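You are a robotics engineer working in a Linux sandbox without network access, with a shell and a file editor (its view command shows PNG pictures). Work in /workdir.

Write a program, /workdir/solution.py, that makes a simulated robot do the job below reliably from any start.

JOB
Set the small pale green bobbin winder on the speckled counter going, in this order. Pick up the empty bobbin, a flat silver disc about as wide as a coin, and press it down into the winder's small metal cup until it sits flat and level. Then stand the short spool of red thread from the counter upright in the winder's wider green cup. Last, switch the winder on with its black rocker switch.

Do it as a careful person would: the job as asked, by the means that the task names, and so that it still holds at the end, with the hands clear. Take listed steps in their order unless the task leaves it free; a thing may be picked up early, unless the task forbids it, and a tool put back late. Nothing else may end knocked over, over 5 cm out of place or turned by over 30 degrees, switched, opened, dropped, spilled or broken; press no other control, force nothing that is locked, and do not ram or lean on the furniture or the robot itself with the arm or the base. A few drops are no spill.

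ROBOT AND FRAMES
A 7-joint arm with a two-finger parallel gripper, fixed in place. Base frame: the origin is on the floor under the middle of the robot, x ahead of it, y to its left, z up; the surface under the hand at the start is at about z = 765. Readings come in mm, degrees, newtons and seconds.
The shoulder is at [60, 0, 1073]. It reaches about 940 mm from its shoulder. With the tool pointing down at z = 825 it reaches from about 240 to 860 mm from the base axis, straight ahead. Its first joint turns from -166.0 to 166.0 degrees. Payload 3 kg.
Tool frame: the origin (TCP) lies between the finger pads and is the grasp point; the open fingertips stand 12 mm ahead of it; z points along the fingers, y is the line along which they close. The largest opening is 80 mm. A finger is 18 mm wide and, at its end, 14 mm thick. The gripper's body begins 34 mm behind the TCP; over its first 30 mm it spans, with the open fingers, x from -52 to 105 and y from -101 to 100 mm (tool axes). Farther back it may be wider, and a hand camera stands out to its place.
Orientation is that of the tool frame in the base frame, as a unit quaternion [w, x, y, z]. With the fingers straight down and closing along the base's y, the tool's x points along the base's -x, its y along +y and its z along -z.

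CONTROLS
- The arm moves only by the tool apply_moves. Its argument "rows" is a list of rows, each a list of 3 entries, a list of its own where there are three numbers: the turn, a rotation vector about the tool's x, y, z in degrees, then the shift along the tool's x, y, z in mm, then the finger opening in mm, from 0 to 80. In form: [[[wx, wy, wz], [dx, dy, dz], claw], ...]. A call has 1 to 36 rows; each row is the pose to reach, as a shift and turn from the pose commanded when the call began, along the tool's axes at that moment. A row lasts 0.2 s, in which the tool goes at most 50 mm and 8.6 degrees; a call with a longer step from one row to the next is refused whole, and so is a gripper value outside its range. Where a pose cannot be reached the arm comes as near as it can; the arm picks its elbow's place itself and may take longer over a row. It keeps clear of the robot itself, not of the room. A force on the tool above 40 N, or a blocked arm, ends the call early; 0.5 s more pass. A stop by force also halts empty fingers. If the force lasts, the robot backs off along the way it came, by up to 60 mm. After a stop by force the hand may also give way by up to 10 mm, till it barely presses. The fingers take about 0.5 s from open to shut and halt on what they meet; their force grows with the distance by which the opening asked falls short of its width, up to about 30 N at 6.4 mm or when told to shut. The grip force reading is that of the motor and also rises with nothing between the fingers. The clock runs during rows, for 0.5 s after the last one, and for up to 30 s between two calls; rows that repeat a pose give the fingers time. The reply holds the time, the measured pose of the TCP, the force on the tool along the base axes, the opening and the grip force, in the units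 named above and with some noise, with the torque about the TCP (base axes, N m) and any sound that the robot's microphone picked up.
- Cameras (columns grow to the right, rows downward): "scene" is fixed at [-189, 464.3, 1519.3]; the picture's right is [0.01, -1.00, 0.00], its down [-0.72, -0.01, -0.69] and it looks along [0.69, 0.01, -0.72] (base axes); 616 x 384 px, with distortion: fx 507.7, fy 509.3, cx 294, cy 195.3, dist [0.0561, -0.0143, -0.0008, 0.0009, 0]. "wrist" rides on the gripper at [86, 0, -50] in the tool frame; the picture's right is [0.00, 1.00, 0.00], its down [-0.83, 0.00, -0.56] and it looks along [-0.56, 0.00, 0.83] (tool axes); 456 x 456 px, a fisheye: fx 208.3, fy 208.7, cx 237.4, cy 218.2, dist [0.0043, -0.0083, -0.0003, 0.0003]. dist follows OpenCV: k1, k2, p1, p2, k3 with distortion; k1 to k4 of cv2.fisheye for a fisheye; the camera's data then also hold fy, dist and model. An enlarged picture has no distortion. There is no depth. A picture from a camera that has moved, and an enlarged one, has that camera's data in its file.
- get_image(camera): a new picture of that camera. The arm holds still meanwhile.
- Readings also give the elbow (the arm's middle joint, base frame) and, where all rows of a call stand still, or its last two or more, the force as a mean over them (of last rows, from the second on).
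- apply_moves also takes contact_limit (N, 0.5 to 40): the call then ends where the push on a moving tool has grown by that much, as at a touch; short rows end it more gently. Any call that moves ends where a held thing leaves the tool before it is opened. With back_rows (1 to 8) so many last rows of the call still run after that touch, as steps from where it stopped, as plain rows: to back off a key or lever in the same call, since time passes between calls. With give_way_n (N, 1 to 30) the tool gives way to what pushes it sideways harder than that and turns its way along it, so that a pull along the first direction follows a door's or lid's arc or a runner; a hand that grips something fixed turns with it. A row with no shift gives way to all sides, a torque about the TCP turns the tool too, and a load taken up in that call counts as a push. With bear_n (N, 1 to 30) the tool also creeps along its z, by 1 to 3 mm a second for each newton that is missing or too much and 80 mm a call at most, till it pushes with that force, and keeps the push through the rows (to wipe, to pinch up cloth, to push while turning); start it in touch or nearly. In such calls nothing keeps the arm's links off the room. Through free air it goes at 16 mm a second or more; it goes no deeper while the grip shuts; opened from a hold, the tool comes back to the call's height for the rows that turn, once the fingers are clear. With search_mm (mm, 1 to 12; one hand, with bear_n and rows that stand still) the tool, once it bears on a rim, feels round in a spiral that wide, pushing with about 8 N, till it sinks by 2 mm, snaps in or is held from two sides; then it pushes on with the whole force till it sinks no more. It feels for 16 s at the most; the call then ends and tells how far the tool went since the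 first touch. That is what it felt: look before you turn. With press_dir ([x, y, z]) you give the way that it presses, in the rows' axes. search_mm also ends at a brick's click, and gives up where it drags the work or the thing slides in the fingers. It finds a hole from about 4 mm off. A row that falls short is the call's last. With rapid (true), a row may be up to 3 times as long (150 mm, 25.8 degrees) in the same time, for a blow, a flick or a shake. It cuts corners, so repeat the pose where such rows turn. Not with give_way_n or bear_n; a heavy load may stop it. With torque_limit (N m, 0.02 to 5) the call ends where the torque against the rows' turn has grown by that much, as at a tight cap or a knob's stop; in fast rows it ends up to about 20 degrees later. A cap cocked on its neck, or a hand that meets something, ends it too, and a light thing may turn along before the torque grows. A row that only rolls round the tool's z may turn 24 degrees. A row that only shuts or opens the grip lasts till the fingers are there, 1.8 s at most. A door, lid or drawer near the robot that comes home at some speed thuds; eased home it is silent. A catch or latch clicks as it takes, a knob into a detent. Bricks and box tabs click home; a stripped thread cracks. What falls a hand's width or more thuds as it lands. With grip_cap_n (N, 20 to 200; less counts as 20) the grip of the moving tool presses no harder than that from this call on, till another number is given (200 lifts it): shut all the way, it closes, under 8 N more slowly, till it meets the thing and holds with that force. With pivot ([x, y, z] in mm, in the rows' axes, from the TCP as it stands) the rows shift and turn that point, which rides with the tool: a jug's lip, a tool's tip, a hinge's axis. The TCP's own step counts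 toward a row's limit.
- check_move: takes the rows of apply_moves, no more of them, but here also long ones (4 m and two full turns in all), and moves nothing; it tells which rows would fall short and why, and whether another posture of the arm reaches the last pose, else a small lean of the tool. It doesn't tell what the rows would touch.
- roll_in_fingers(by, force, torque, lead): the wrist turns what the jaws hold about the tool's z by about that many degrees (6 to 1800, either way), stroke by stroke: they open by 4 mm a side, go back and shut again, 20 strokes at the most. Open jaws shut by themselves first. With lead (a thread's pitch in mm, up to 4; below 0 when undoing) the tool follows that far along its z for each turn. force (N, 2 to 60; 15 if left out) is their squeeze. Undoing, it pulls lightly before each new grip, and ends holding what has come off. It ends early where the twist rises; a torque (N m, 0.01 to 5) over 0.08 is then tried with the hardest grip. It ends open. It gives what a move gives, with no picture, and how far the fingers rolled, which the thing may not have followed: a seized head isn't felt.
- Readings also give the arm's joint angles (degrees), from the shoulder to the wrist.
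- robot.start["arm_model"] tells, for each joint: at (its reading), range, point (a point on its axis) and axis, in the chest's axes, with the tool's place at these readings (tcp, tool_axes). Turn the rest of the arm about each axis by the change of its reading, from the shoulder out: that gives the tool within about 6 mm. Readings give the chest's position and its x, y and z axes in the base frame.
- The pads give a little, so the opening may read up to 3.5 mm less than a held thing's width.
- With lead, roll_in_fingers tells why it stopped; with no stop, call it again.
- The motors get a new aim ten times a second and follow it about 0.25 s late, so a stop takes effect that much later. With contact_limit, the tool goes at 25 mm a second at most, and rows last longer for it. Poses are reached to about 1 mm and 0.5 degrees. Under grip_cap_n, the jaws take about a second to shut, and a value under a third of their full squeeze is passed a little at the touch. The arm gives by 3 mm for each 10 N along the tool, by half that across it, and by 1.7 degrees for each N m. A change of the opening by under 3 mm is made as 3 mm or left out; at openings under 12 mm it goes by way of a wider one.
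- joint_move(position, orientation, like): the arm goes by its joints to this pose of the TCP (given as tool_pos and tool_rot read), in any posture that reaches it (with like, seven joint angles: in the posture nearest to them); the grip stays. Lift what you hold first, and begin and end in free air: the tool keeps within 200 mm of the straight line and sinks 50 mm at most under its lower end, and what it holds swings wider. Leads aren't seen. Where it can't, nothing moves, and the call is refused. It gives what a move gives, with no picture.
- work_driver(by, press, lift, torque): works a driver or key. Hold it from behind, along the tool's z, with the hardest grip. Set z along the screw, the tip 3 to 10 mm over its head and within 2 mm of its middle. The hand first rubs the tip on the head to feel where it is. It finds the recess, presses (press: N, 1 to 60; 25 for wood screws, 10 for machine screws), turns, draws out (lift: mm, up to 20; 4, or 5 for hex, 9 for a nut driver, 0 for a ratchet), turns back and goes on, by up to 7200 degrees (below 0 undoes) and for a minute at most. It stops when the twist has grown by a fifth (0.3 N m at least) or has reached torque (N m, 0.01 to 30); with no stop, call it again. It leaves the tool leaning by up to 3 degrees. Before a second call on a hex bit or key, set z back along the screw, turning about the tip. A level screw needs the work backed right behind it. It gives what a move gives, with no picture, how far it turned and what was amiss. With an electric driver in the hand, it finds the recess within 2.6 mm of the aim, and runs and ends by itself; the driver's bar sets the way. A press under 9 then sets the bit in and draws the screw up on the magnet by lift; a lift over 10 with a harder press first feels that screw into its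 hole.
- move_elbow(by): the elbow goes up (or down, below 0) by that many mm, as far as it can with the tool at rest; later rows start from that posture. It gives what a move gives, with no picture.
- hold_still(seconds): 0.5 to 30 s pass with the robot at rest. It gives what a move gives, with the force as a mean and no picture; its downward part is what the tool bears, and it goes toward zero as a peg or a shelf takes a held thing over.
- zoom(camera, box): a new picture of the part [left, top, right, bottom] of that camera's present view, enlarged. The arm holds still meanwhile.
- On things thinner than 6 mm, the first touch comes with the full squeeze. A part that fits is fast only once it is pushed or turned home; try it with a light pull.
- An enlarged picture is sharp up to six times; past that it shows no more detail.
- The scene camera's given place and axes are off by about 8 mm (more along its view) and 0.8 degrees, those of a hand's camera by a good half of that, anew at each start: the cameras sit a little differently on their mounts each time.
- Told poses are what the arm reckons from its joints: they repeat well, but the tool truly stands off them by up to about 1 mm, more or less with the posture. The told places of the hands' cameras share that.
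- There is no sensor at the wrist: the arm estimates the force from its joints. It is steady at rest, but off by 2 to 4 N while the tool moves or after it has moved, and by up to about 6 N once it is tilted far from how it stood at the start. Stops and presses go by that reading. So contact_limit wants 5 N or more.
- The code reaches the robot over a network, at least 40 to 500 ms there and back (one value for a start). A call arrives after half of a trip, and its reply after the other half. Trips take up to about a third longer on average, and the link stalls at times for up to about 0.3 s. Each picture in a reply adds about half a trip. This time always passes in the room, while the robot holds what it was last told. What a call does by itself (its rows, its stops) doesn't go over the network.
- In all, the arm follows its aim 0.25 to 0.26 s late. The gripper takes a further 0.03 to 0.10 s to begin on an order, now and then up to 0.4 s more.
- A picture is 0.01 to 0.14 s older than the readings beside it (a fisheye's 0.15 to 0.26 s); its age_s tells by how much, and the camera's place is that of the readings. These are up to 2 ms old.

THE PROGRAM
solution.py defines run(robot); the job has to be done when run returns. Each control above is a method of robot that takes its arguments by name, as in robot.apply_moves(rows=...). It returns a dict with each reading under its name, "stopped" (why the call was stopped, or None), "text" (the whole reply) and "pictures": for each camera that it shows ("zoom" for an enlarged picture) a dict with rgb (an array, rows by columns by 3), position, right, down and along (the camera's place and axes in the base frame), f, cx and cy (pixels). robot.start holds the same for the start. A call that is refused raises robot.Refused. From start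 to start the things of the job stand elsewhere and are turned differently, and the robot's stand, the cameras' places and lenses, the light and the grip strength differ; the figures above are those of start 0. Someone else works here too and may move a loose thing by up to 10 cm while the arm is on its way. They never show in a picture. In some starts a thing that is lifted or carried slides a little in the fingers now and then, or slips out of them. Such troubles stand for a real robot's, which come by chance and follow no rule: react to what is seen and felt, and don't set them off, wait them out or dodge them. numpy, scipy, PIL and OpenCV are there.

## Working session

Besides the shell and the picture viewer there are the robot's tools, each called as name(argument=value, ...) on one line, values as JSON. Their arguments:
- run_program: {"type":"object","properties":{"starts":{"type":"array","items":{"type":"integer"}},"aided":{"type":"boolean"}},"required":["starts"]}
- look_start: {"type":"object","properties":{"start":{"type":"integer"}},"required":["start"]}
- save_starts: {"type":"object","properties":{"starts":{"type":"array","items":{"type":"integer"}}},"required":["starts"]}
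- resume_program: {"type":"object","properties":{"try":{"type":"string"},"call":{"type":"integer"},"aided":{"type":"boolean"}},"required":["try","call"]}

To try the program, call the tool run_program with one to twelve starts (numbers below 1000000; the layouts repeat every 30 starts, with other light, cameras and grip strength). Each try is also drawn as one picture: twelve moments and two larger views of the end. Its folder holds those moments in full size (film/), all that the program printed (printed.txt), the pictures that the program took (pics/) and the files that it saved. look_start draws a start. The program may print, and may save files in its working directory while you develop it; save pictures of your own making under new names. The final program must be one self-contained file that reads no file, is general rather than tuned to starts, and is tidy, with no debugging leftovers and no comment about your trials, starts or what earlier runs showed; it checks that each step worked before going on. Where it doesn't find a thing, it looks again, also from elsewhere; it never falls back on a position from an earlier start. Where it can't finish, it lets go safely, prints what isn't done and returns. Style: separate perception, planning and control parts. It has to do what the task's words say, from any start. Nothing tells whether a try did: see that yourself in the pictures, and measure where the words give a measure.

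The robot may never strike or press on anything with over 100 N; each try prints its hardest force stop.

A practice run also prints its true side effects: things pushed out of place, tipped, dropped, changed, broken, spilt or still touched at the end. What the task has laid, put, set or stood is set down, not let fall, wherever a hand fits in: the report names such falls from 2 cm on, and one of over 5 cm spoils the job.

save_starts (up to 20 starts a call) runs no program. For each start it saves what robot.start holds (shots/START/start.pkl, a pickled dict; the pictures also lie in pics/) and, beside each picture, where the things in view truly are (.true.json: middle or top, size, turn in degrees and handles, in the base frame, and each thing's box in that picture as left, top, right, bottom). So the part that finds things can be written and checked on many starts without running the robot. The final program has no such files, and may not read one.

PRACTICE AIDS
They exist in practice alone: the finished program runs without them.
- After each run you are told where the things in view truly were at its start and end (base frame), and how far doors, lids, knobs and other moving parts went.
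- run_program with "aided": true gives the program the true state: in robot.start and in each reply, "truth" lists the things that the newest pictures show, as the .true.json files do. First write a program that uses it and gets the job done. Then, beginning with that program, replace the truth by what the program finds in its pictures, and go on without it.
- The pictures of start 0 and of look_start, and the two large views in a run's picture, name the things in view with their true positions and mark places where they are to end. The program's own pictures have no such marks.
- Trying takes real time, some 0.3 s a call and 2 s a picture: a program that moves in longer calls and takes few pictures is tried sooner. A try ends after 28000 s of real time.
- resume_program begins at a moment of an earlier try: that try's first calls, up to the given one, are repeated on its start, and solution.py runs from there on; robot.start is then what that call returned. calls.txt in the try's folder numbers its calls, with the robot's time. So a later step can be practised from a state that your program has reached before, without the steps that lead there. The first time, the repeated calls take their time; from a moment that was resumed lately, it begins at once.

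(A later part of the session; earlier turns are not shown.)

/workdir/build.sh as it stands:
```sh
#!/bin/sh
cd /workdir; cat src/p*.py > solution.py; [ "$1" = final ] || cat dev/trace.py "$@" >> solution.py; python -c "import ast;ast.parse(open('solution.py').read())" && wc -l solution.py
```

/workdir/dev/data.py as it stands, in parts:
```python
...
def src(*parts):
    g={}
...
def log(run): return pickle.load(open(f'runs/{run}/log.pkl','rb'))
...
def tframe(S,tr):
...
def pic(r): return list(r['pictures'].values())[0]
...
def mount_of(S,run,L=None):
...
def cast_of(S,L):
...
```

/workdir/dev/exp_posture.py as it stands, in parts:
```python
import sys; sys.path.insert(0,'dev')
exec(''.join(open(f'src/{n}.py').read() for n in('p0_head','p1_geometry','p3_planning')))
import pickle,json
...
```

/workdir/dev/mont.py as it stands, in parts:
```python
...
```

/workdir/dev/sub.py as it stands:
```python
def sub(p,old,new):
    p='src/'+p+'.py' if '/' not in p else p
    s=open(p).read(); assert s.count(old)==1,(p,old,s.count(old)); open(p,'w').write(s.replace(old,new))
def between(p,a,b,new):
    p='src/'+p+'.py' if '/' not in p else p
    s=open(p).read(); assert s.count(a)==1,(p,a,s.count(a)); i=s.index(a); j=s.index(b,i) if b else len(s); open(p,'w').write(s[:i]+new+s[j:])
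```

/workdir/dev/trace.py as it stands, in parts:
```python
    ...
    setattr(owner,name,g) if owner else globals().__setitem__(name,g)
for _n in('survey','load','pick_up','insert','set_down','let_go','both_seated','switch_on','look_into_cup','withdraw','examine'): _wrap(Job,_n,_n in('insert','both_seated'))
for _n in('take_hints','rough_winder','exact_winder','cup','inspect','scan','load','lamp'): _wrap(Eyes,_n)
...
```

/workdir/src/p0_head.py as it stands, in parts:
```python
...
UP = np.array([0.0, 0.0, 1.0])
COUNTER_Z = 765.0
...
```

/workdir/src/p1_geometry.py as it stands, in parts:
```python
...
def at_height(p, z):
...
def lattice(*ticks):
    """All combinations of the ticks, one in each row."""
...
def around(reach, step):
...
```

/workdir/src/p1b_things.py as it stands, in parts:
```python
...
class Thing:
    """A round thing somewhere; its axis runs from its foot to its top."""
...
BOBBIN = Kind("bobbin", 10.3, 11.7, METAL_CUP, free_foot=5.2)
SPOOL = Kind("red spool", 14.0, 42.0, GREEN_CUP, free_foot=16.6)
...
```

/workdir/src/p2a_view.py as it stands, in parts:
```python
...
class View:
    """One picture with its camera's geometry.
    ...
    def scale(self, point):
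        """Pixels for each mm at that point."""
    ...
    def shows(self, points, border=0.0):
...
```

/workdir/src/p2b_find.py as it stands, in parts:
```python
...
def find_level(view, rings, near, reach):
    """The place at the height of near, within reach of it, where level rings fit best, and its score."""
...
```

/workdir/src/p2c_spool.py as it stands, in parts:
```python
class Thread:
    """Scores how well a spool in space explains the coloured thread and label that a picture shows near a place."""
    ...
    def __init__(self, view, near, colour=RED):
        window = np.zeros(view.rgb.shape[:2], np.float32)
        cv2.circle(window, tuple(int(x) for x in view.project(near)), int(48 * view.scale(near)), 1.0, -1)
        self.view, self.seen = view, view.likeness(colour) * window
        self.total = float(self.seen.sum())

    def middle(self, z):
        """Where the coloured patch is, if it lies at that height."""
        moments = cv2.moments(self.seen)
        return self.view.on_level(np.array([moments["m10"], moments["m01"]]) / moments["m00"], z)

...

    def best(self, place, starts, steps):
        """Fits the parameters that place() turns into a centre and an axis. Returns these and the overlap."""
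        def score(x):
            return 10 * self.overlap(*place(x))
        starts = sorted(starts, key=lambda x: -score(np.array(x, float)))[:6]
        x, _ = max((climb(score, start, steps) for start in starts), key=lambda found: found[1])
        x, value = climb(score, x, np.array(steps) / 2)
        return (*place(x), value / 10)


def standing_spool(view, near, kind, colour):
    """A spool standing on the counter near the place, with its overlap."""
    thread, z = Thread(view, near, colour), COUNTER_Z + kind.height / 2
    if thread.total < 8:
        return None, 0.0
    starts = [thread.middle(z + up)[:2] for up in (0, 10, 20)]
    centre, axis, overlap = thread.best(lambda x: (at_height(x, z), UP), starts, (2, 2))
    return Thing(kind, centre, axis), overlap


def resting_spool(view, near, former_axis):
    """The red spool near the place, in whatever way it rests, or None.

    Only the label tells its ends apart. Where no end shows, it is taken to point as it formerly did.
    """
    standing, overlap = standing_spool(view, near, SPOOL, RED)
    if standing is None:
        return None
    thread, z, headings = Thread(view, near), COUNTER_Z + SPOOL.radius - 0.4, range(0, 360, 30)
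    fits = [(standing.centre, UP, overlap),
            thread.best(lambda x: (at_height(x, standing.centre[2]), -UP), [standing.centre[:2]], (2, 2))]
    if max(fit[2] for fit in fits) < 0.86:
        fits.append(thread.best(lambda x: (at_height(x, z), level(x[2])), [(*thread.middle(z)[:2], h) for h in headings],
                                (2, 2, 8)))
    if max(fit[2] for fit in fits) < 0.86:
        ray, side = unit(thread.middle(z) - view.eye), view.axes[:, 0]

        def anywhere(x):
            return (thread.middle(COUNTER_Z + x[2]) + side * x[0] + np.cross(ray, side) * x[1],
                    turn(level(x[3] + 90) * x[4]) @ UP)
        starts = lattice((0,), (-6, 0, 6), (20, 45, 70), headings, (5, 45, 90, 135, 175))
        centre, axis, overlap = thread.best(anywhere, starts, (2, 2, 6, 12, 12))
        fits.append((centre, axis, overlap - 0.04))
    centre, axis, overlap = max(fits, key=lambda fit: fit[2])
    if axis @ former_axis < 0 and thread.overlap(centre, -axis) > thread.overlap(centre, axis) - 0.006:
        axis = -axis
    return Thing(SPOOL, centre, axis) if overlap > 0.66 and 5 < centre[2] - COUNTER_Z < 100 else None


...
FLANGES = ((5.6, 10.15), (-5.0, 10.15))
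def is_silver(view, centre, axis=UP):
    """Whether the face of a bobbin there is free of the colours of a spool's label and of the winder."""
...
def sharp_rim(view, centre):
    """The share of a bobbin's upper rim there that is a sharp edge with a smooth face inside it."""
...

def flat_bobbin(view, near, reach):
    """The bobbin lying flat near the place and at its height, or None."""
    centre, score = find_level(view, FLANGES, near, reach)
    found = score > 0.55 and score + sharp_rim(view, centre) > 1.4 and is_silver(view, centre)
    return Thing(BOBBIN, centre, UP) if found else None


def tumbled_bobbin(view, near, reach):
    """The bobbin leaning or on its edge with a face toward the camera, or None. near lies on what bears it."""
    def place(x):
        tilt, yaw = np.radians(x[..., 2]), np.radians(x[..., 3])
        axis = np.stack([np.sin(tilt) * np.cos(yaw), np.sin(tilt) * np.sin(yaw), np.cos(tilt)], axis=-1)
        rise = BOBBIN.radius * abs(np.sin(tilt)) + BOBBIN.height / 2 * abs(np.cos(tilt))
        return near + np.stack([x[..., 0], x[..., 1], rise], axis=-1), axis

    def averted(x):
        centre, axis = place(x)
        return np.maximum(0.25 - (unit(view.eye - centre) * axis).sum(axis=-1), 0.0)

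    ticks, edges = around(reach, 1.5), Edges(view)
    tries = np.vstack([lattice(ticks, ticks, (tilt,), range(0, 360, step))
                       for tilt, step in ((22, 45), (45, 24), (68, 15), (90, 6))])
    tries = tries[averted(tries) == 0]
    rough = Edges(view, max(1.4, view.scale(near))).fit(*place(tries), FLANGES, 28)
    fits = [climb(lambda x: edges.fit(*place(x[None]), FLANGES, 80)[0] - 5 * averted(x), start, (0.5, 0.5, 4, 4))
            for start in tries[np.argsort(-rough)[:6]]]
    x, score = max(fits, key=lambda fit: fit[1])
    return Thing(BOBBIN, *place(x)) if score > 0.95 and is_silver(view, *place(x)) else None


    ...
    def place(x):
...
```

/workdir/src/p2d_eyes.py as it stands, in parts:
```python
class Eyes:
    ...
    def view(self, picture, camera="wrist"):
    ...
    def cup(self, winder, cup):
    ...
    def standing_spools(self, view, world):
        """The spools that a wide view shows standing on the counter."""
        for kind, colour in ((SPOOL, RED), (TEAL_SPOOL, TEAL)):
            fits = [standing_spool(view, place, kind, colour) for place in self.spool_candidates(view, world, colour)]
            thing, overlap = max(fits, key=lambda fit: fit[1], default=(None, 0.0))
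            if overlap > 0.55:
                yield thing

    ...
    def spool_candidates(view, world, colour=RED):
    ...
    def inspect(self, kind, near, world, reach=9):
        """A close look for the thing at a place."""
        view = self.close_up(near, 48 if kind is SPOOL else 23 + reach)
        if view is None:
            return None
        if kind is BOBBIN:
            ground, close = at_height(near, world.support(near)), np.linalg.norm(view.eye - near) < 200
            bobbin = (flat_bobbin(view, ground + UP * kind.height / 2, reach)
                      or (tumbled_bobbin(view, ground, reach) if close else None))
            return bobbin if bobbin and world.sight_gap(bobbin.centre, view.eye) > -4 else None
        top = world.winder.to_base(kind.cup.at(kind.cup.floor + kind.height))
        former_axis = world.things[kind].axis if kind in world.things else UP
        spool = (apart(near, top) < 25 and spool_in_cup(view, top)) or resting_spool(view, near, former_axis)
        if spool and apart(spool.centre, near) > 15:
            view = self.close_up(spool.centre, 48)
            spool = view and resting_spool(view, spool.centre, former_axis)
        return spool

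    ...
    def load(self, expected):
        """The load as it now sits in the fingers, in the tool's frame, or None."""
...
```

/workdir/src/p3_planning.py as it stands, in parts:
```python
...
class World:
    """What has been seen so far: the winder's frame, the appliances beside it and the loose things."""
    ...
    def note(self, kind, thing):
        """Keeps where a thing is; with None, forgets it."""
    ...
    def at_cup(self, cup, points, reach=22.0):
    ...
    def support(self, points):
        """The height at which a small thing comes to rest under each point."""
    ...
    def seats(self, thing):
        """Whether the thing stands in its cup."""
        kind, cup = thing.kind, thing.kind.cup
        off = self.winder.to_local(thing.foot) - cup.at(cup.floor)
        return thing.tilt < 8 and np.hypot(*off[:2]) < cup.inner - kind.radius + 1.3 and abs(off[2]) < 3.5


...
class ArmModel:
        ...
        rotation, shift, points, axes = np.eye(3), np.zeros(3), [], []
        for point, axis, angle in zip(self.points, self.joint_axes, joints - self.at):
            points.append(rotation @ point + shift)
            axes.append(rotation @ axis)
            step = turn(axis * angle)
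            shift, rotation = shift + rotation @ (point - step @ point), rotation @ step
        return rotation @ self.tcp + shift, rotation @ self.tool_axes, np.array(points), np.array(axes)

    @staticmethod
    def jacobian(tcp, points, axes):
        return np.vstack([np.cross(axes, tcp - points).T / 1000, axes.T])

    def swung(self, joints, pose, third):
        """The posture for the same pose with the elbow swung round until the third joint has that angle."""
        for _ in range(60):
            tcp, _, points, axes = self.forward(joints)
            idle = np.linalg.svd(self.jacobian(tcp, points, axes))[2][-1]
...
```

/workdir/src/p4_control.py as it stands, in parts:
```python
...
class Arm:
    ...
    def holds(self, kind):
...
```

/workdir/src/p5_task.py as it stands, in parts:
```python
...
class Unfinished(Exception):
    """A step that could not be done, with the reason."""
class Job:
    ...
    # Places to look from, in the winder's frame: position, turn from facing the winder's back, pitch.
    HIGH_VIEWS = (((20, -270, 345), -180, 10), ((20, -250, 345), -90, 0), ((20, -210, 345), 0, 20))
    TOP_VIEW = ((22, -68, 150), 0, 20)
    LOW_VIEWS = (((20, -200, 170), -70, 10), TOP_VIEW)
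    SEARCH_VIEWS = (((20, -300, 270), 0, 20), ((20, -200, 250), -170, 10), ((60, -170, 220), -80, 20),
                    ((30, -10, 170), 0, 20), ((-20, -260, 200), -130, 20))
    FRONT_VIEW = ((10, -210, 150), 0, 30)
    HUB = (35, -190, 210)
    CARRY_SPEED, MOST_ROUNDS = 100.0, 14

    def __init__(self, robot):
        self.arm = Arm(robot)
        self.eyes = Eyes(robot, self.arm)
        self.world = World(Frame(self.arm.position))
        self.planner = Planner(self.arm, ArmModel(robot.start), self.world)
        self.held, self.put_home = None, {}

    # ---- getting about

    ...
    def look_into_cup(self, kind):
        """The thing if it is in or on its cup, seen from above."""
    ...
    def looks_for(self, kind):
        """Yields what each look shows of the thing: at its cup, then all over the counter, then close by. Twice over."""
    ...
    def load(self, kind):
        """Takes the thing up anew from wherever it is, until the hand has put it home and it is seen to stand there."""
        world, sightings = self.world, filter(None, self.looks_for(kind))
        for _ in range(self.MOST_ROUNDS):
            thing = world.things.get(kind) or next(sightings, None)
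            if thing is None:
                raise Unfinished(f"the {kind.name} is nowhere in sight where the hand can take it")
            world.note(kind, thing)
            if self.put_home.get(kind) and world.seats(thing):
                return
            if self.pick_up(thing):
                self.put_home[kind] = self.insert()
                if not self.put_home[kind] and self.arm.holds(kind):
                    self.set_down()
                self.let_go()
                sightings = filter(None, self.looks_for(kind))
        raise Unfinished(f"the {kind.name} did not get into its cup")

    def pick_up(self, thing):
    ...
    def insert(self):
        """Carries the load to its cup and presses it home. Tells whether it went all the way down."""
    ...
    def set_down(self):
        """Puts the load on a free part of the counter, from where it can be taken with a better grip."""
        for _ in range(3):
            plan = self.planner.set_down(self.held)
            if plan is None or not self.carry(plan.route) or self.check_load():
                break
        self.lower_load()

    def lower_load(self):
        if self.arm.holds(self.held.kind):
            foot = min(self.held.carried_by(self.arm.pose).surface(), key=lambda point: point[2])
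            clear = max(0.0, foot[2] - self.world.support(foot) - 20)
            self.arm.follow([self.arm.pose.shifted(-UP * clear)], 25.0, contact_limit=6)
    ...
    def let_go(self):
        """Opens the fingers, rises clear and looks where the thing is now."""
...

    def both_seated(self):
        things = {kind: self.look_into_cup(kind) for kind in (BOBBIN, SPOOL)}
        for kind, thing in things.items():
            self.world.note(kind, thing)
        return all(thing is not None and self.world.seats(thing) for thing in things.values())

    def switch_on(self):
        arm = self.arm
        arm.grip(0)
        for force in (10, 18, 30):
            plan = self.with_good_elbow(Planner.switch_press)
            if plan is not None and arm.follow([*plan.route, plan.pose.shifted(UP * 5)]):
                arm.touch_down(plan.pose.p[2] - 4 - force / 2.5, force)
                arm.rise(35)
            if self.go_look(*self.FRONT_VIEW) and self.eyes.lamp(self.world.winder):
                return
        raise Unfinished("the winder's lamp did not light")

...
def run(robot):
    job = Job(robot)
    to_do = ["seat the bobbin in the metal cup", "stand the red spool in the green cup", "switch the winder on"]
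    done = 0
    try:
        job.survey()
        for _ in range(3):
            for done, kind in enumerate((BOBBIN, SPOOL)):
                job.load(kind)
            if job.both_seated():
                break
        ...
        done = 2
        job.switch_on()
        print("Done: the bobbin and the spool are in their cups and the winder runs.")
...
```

View /workdir/m0.png

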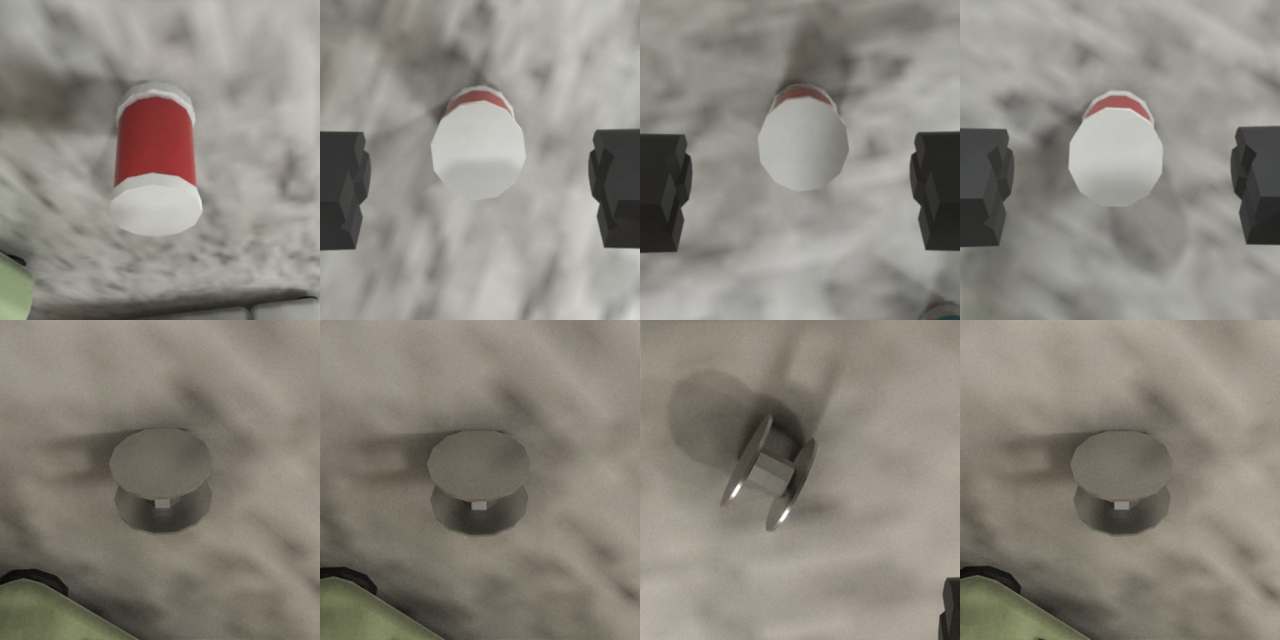

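```bash
cd /workdir && cat > dev/tumbtest.py <<'EOF'
import sys,os; sys.path.insert(0,'dev')
from data import *
S=src('p0','p1','p2','p3_'); UP=S.UP
_cl=S.climb; LAST=[]
def cl(*a):
    r=_cl(*a); LAST.append(r[1]); return r
S.climb=cl
for run in sys.argv[1:]:
    L=log(run); m=mount_of(S,run); cast=cast_of(S,L); tr=L[0][2]['truth']; F=tframe(S,tr); w=S.World(F); out=[]
    for i,(n,k,r,t) in enumerate(L):
        tr=r.get('truth') or tr
        if n=='zoom' and t.endswith('inspect:bobbin'):
            v=S.View(pic(r),m,cast); b=np.array(tr[0]['centre'])
            if np.linalg.norm(v.eye-b)>200 or not v.shows(b,120): continue
            near=b+[2,-1,0]; g=S.at_height(near,w.support(b if w.at_cup(S.METAL_CUP,b,3.5) else near))
            LAST.clear(); f=S.flat_bobbin(v,g+UP*5.85,9); fs=max(LAST); LAST.clear(); t0=time.time(); u=S.tumbled_bobbin(v,g,9); us=max(LAST)
            tilt=min(tr[0]['tilt'],180-tr[0]['tilt'])
            out.append('%s%d t%d:%s%.2f/%.2f%s'%('C' if w.at_cup(S.METAL_CUP,b) else '',i,tilt,'F' if f else '',fs,us,'@%d'%u.tilt if u else ''))
    print(run[4:],' '.join(out),flush=True)
EOF
R=$(ls runs | grep '^0\(1[45]\|2\)'); python dev/tumbtest.py $(echo "$R" | awk 'NR%2') > /tmp/a.txt & python dev/tumbtest.py $(echo "$R" | awk 'NR%2==0') > /tmp/b.txt; wait; cat /tmp/a.txt /tmp/b.txt
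```

```text
start102 31 t0:F1.19/1.16@1 87 t0:F1.13/0.80 90 t0:F1.14/0.94 C104 t0:F1.11/0.94 C144 t0:F0.88/1.23@23
start90 32 t0:F1.24/1.10@8 42 t0:F0.83/0.65 61 t0:F1.18/0.90 C84 t0:F1.17/1.06@24 C133 t0:F0.94/1.28@25
start108 31 t0:F0.95/0.73 41 t0:F0.99/1.04@10 44 t0:F1.08/1.09@0 C58 t0:F1.13/0.96@14 C91 t0:F0.86/1.23@22
start115 32 t0:F1.20/1.18@1 88 t0:F1.25/1.24@3 91 t0:F1.24/1.19@8 C105 t0:F1.24/1.04@69 C128 t0:F0.91/1.32@26
start91 32 t0:F1.01/1.03@2 42 t90:0.62/1.23@89 46 t90:0.64/0.97@90 49 t90:0.73/1.14@87 61 t0:F1.13/1.13@10 64 t0:F1.01/0.93 C78 t0:F0.86/0.97@27 C97 t0:F0.77/0.93
start95 31 t0:F0.88/0.75 41 t90:0.62/1.02@89 44 t90:0.83/1.28@89 55 t0:F0.87/0.75 58 t0:F1.06/0.88 C73 t0:F1.03/1.01@24 C93 t0:F0.85/1.24@22
start17 31 t0:F1.25/1.24@1 C40 t0:F1.18/1.07@16 C43 t0:F1.20/1.11@5 C59 t0:F1.12/0.99@24 C80 t0:F0.90/1.32@25
start9 37 t0:F1.25/1.00@86 40 t0:F1.33/1.26@2 127 t0:F1.18/1.21@6 154 t0:F1.20/1.18@0 157 t0:F0.99/0.80 161 t0:F1.08/0.79 164 t0:F1.05/0.76 177 t0:F1.05/1.09@12 180 t0:F1.14/1.10@4 204 t0:0.57/0.61 223 t0:0.56/0.78
start22 37 t0:F1.21/1.03@15 40 t0:F1.22/0.93 C50 t13:0.88/0.96@31 C52 t13:F0.93/1.25@25 C55 t13:F0.83/1.09@13 C70 t0:F1.09/1.09@34 C89 t0:F0.97/1.23@25
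start9 32 t0:F1.28/1.14@11 115 t0:F1.15/1.04@7 223 t0:F1.16/1.08@3
start24 31 t0:F1.13/0.93 41 t0:F1.13/1.12@1 44 t0:F1.15/1.17@2 C60 t0:F1.16/0.99@68 C109 t0:F0.88/1.26@25
start9 32 t0:F1.27/1.12@9 57 t0:F1.15/1.16@8 73 t0:F1.19/1.14@7 C87 t0:F1.18/1.03@18 C108 t0:F1.00/1.34@24
start27 32 t0:F1.22/0.97@20 C48 t0:F1.13/1.06@19 C112 t0:F0.90/1.28@18
start29 31 t0:F1.21/1.01@7 40 t0:F1.25/1.00@32
start106 32 t0:F1.12/0.88 48 t0:F1.04/1.06@4 C62 t0:F1.04/1.02@11 C81 t0:F0.76/1.10@24
start94 
start111 31 t0:F1.16/1.15@0 C45 t0:F1.10/0.98@22 C78 t0:F0.98/1.29@25
start94 37 t0:F1.21/1.21@2 C51 t0:F1.28/1.04@84 C70 t0:F0.93/1.33@25
start93 32 t0:F0.74/0.78 42 t90:0.68/1.18@88 46 t90:0.61/1.10@88 49 t90:0.60/1.14@89 60 t0:F1.21/1.23@1 64 t0:F1.05/0.82 C79 t0:F0.94/0.86 C99 t0:F0.85/1.17@23
start13 32 t0:F1.25/1.01@14 46 t0:F1.22/1.24@1 C62 t0:F1.20/1.17@15 C82 t0:F1.04/1.34@19
start7 31 t0:F0.96/1.00@21
start19 32 t0:F0.81/0.94 126 t90:0.27/0.43 128 t90:0.34/1.34@90 131 t90:0.62/0.99@89 142 t0:F0.93/0.95 145 t0:F1.05/0.88 C161 t0:F1.08/0.88 C181 t0:F0.88/1.27@23
start7 32 t0:F0.94/1.04@21 140 t90:0.38/1.61@89 143 t90:0.79/1.33@86 154 t0:F1.07/0.97@19 157 t0:F1.21/1.02@11 C171 t0:F1.15/1.14@22 C192 t0:F0.95/1.15@23
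start23 31 t0:F1.06/0.98@5 C51 t0:F1.08/0.99@15 C89 t0:F1.00/1.18@21
start25 31 t0:F1.28/1.20@8 C49 t0:F1.20/1.11@17 C90 t0:F0.98/1.33@24
start26 33 t0:F0.95/0.78 132 t90:0.23/1.19@87 135 t90:0.54/1.01@89 138 t90:F0.65/1.07@87 141 t90:0.26/0.68 147 t90:0.17/0.75 239 t90:0.23/1.14@86 242 t90:0.51/1.09@89 245 t90:0.54/1.05@88 256 t0:F1.07/0.95 259 t0:F1.06/1.11@0 C273 t0:F1.09/0.87 C304 t0:F0.82/1.20@19
start28 40 t0:F1.26/1.21@8 C54 t0:F1.16/1.15@25
```

```bash
cd /workdir && cat > /tmp/e1.py <<'EOF'
import sys; sys.path.insert(0,'dev')
from sub import *
between('p2c_spool','def flat_bobbin(','def tumbled_bobbin(','')
sub('p2c_spool','''    """The bobbin leaning or on its edge with a face toward the camera, or None. near lies on what bears it."""
''','''    """The best fit of a bobbin that leans or stands on its edge with a face toward the camera, and its score."""
''')
sub('p2c_spool','def tumbled_bobbin(view, near, reach):','def tumbled_bobbin(view, ground, reach):')
sub('p2c_spool','        return near + np.stack([x[..., 0]','        return ground + np.stack([x[..., 0]')
sub('p2c_spool','max(1.4, view.scale(near))).fit(*place(tries)','max(1.4, view.scale(ground))).fit(*place(tries)')
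sub('p2c_spool','''    return Thing(BOBBIN, *place(x)) if score > 0.95 and is_silver(view, *place(x)) else None
''','''    return Thing(BOBBIN, *place(x)), score


def resting_bobbin(view, ground, reach):
    """The bobbin within reach of a place on what bears it, or None. One that doesn't lie flat needs a near view."""
    centre, score = find_level(view, FLANGES, ground + UP * BOBBIN.height / 2, reach)
    flat = score > 0.55 and score + sharp_rim(view, centre) > 1.4 and is_silver(view, centre)
    if not (flat and score > 0.9) and np.linalg.norm(view.eye - ground) < 200:
        bobbin, fit = tumbled_bobbin(view, ground, reach)
        better = not flat or (bobbin.tilt > 45 and fit > score + 0.25)
        if fit > 0.95 and better and is_silver(view, bobbin.centre, bobbin.axis):
            return bobbin
    return Thing(BOBBIN, centre, UP) if flat else None
''')
between('p2d_eyes','            ground, close = at_height(near','            return bobbin if bobbin and','''            bobbin = resting_bobbin(view, at_height(near, world.support(near)), reach)
''')
between('p5_task','        """Takes the thing up anew','        raise Unfinished(f"the {kind.name} did not get','''        """Takes the thing up anew from wherever it is, until the hand has put it home and it is seen to stand there."""
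        world, sightings = self.world, filter(None, self.looks_for(kind))
        for _ in range(self.MOST_ROUNDS):
            thing = world.things.get(kind) or next(sightings, None)
            if thing is None:
                raise Unfinished(f"the {kind.name} is nowhere in sight where the hand can take it")
            world.note(kind, thing)
            if self.pick_up(thing):
                went_home = self.insert()
                if not went_home and self.arm.holds(kind):
                    self.set_down()
                self.let_go()
                if went_home and world.seats(world.things.get(kind)):
                    return
                sightings = filter(None, self.looks_for(kind))
''')
sub('p5_task',"        self.held, self.put_home = None, {}\n","        self.held = None\n")
between('p5_task','    def both_seated(self):','    def switch_on(','''    def count_seated(self):
        """How many of the things, taken in the job's order, are seen to stand in their cups."""
        for count, kind in enumerate(self.ORDER):
            self.world.note(kind, self.look_into_cup(kind))
            if not self.world.seats(self.world.things.get(kind)):
                return count
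        return len(self.ORDER)

''')
sub('p5_task',"    CARRY_SPEED, MOST_ROUNDS = 100.0, 14\n","    CARRY_SPEED, MOST_ROUNDS = 100.0, 14\n    ORDER = (BOBBIN, SPOOL)\n")
between('p5_task','        for _ in range(3):\n            for done, kind','        job.switch_on()','''        for _ in range(3):
            for kind in job.ORDER[done:]:
                job.load(kind)
                done += 1
            done = job.count_seated()
            if done == len(job.ORDER):
                break
        else:
            raise Unfinished(f"the {job.ORDER[done].name} does not stay in its cup")
''')
sub('p3_planning','''        """Whether the thing stands in its cup."""
''','''        """Whether there is a thing and it stands in its cup."""
        if thing is None:
            return False
''')
sub('dev/trace.py',"'let_go','both_seated',","'let_go','count_seated',")
sub('dev/trace.py',"_n in('insert','both_seated')","_n in('insert','count_seated')")
EOF
python /tmp/e1.py; ./build.sh; cat > dev/spooltest.py <<'EOF'
import sys,os; sys.path.insert(0,'dev')
from data import *
S=src('p0','p1','p2','p3_'); UP=S.UP
_b=S.Thread.best; LAST=[]
def b(*a):
    r=_b(*a); LAST.append(round(r[2],2)); return r
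S.Thread.best=b
for run in sys.argv[1:]:
    L=log(run); m=mount_of(S,run); cast=cast_of(S,L); tr=L[0][2]['truth']; F=tframe(S,tr); w=S.World(F); out=[]
    for i,(n,k,r,t) in enumerate(L):
        tr=r.get('truth') or tr
        if n=='zoom' and t.endswith('inspect:spool'):
            v=S.View(pic(r),m,cast); c=np.array(tr[2]['centre'])
            if not v.shows(c,100) or w.at_cup(S.GREEN_CUP,c,4): continue
            LAST.clear(); f=S.resting_spool(v,c+[2,-1,0],UP if tr[2]['tilt']<100 else -UP)
            out.append('%d t%d:%s%s'%(i,tr[2]['tilt'],'%d@%.1f'%(f.tilt,np.linalg.norm(f.centre-c)) if f else 'NONE',LAST if not f or max(LAST)<.86 else ''))
    print(run[4:],' '.join(out),flush=True)
EOF
python dev/spooltest.py 024_start28
```

```text
1676 solution.py
start28 57 t0:0@0.2 67 t90:90@1.0 71 t90:90@1.7 83 t90:90@0.9 86 t90:90@0.7 101 t90:90@1.2 104 t90:90@0.9 117 t180:180@1.1 120 t180:NONE[0.24, 0.0, 0.06, 0.3] 126 t180:NONE[0.24, 0.0, 0.14, 0.35] 130 t180:179@5.3 134 t180:NONE[0.18, 0.0, 0.04, 0.26] 138 t180:179@1.7 141 t180:NONE[0.26, 0.0, 0.08, 0.29] 146 t180:180@2.2 150 t180:NONE[0.28, 0.0, 0.09, 0.32] 152 t180:NONE[0.28, 0.0, 0.09, 0.32] 155 t180:180@0.9 158 t180:NONE[0.24, 0.0, 0.06, 0.3] 164 t180:NONE[0.23, 0.0, 0.14, 0.35] 168 t180:180@1.7 172 t180:NONE[0.23, 0.0, 0.06, 0.3] 176 t180:179@2.5 179 t180:NONE[0.26, 0.0, 0.08, 0.29] 184 t180:180@2.5 188 t180:NONE[0.28, 0.0, 0.1, 0.32] 190 t180:NONE[0.28, 0.0, 0.1, 0.32] 193 t180:180@0.8 196 t180:NONE[0.23, 0.0, 0.06, 0.29]
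```

```bash
cd /workdir && cat > /tmp/e1.py <<'EOF'
import sys; sys.path.insert(0,'dev')
from sub import *
sub('p2c_spool','''    def best(self, place, starts, steps):''','''    def standing(self, axis=UP):
        """The best fit of a spool that stands on the counter."""
        z = COUNTER_Z + SPOOL.height / 2
        return self.best(lambda x: (at_height(x, z), axis), [self.middle(z + up)[:2] for up in (-12, 0, 10, 20)], (2, 2))

    def best(self, place, starts, steps):''')
between('p2c_spool','def standing_spool(','def resting_spool(','')
between('p2c_spool','    standing, overlap = standing_spool(view','    if max(fit[2] for fit in fits) < 0.86:\n        fits.append(thread.best(lambda x: (at_height(x, z), level','''    thread, z, headings = Thread(view, near), COUNTER_Z + SPOOL.radius - 0.4, range(0, 360, 30)
    if thread.total < 8:
        return None
    fits = [thread.standing(UP), thread.standing(-UP)]
''')
between('p2d_eyes','            fits = [standing_spool(view','    @staticmethod','''            fits = [Thread(view, place, colour).standing() for place in self.spool_candidates(view, world, colour)]
            centre, axis, overlap = max(fits, key=lambda fit: fit[2], default=(None, None, 0.0))
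            if overlap > 0.55:
                yield Thing(kind, centre, axis)

''')
sub('p2c_spool','''        self.total = float(self.seen.sum())
''','''        self.total = float(self.seen.sum())
''')
sub('p2c_spool','''np.array([moments["m10"], moments["m01"]]) / moments["m00"], z)''','''np.array([moments["m10"], moments["m01"]]) / (moments["m00"] + 1e-9), z)''')
EOF
python /tmp/e1.py; ./build.sh; python dev/spooltest.py 024_start28 024_start27 & python dev/spooltest.py 023_start24 023_start25 024_start26 015_start108 014_start106 014_start102; wait
```

```text
1669 solution.py
start24 63 t0:0@1.1 72 t35:36@1.3 76 t35:35@1.0 87 t0:0@0.7 91 t0:0@1.3
start25 52 t0:0@1.8 67 t0:0@1.7 70 t0:0@1.0
start26 276 t0:0@0.5 285 t0:4@3.7[0.47, 0.34, 0.39, 0.83] 288 t0:2@2.8
start108 61 t0:0@1.5 72 t0:0@1.8 75 t0:0@1.5
start106 65 t0:0@1.5
start102 107 t0:0@0.7[0.79, 0.19, 0.27, 0.82] 124 t0:0@1.8 128 t0:0@1.2
start28 57 t0:0@0.2 67 t90:90@1.0 71 t90:90@1.7 83 t90:90@0.9 86 t90:90@0.7 101 t90:90@1.2 104 t90:90@0.9 117 t180:180@1.1 120 t180:NONE[0.24, 0.0, 0.06, 0.3] 126 t180:NONE[0.24, 0.0, 0.14, 0.35] 130 t180:180@1.3 134 t180:NONE[0.18, 0.0, 0.04, 0.26] 138 t180:180@1.2 141 t180:NONE[0.26, 0.0, 0.08, 0.29] 146 t180:180@2.2 150 t180:NONE[0.28, 0.0, 0.09, 0.32] 152 t180:NONE[0.28, 0.0, 0.09, 0.32] 155 t180:180@1.1 158 t180:NONE[0.24, 0.0, 0.06, 0.3] 164 t180:NONE[0.23, 0.0, 0.14, 0.35] 168 t180:180@1.7 172 t180:NONE[0.23, 0.0, 0.06, 0.3] 176 t180:180@1.3 179 t180:NONE[0.26, 0.0, 0.08, 0.29] 184 t180:180@2.5 188 t180:NONE[0.28, 0.0, 0.1, 0.32] 190 t180:NONE[0.28, 0.0, 0.1, 0.32] 193 t180:180@0.8 196 t180:NONE[0.23, 0.0, 0.06, 0.29]
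start27 51 t0:0@1.4 60 t90:90@0.9 61 t90:90@1.0 64 t90:90@1.2 75 t90:90@1.3 79 t90:90@3.1 90 t0:0@4.1 94 t0:0@1.4
```

```bash
cd /workdir && cat > /tmp/e1.py <<'EOF'
import sys; sys.path.insert(0,'dev')
from sub import *
sub('p2c_spool','''        return self.best(lambda x: (at_height(x, z), axis), [self.middle(z + up)[:2] for up in (-12, 0, 10, 20)], (2, 2))
''','''        return self.best(lambda x: (at_height(x, z), axis), self.middle(z)[:2] + lattice(around(20, 4), around(20, 4)), (2, 2))
''')
EOF
python /tmp/e1.py; ./build.sh; time python dev/spooltest.py 024_start28 024_start27 & python dev/spooltest.py 023_start24 023_start25 024_start26 015_start108 014_start106 014_start102 021_start17; wait
```

```text
1669 solution.py
start24 63 t0:0@1.1 72 t35:36@1.3 76 t35:35@1.0 87 t0:0@0.6 91 t0:0@1.3
start25 52 t0:0@1.8 67 t0:0@1.7 70 t0:0@1.0
start26 276 t0:0@0.5 285 t0:4@3.7[0.47, 0.34, 0.39, 0.83] 288 t0:2@2.8
start108 61 t0:0@1.5 72 t0:0@1.8 75 t0:0@1.5
start106 65 t0:0@1.5
start102 107 t0:0@0.7[0.79, 0.33, 0.27, 0.82] 124 t0:0@1.8 128 t0:0@1.2
start17 63 t0:3@1.6[0.8, 0.34, 0.25, 0.84]
start28 57 t0:0@0.2 67 t90:90@1.0 71 t90:90@1.7 83 t90:90@0.9 86 t90:90@0.7 101 t90:90@1.2 104 t90:90@0.9 117 t180:180@1.1 120 t180:180@0.8[0.24, 0.77, 0.06, 0.3] 126 t180:180@0.8 130 t180:180@1.3 134 t180:NONE[0.18, 0.65, 0.04, 0.26] 138 t180:180@1.2 141 t180:180@0.6 146 t180:180@2.2 150 t180:180@0.9 152 t180:180@0.8 155 t180:180@1.1 158 t180:180@0.7[0.24, 0.77, 0.06, 0.3] 164 t180:180@0.7 168 t180:180@1.8 172 t180:180@0.8[0.23, 0.75, 0.06, 0.3] 176 t180:180@1.2 179 t180:180@0.8 184 t180:180@2.5 188 t180:180@0.7 190 t180:180@0.8 193 t180:180@0.8 196 t180:180@0.9[0.23, 0.74, 0.06, 0.29]
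start27 51 t0:0@1.4 60 t90:90@0.9 61 t90:90@1.0 64 t90:90@1.2 75 t90:90@1.3 79 t90:90@3.1 90 t0:0@4.1 94 t0:0@1.4
real	0m18.552s
user	0m18.185s
sys	0m0.266s
```

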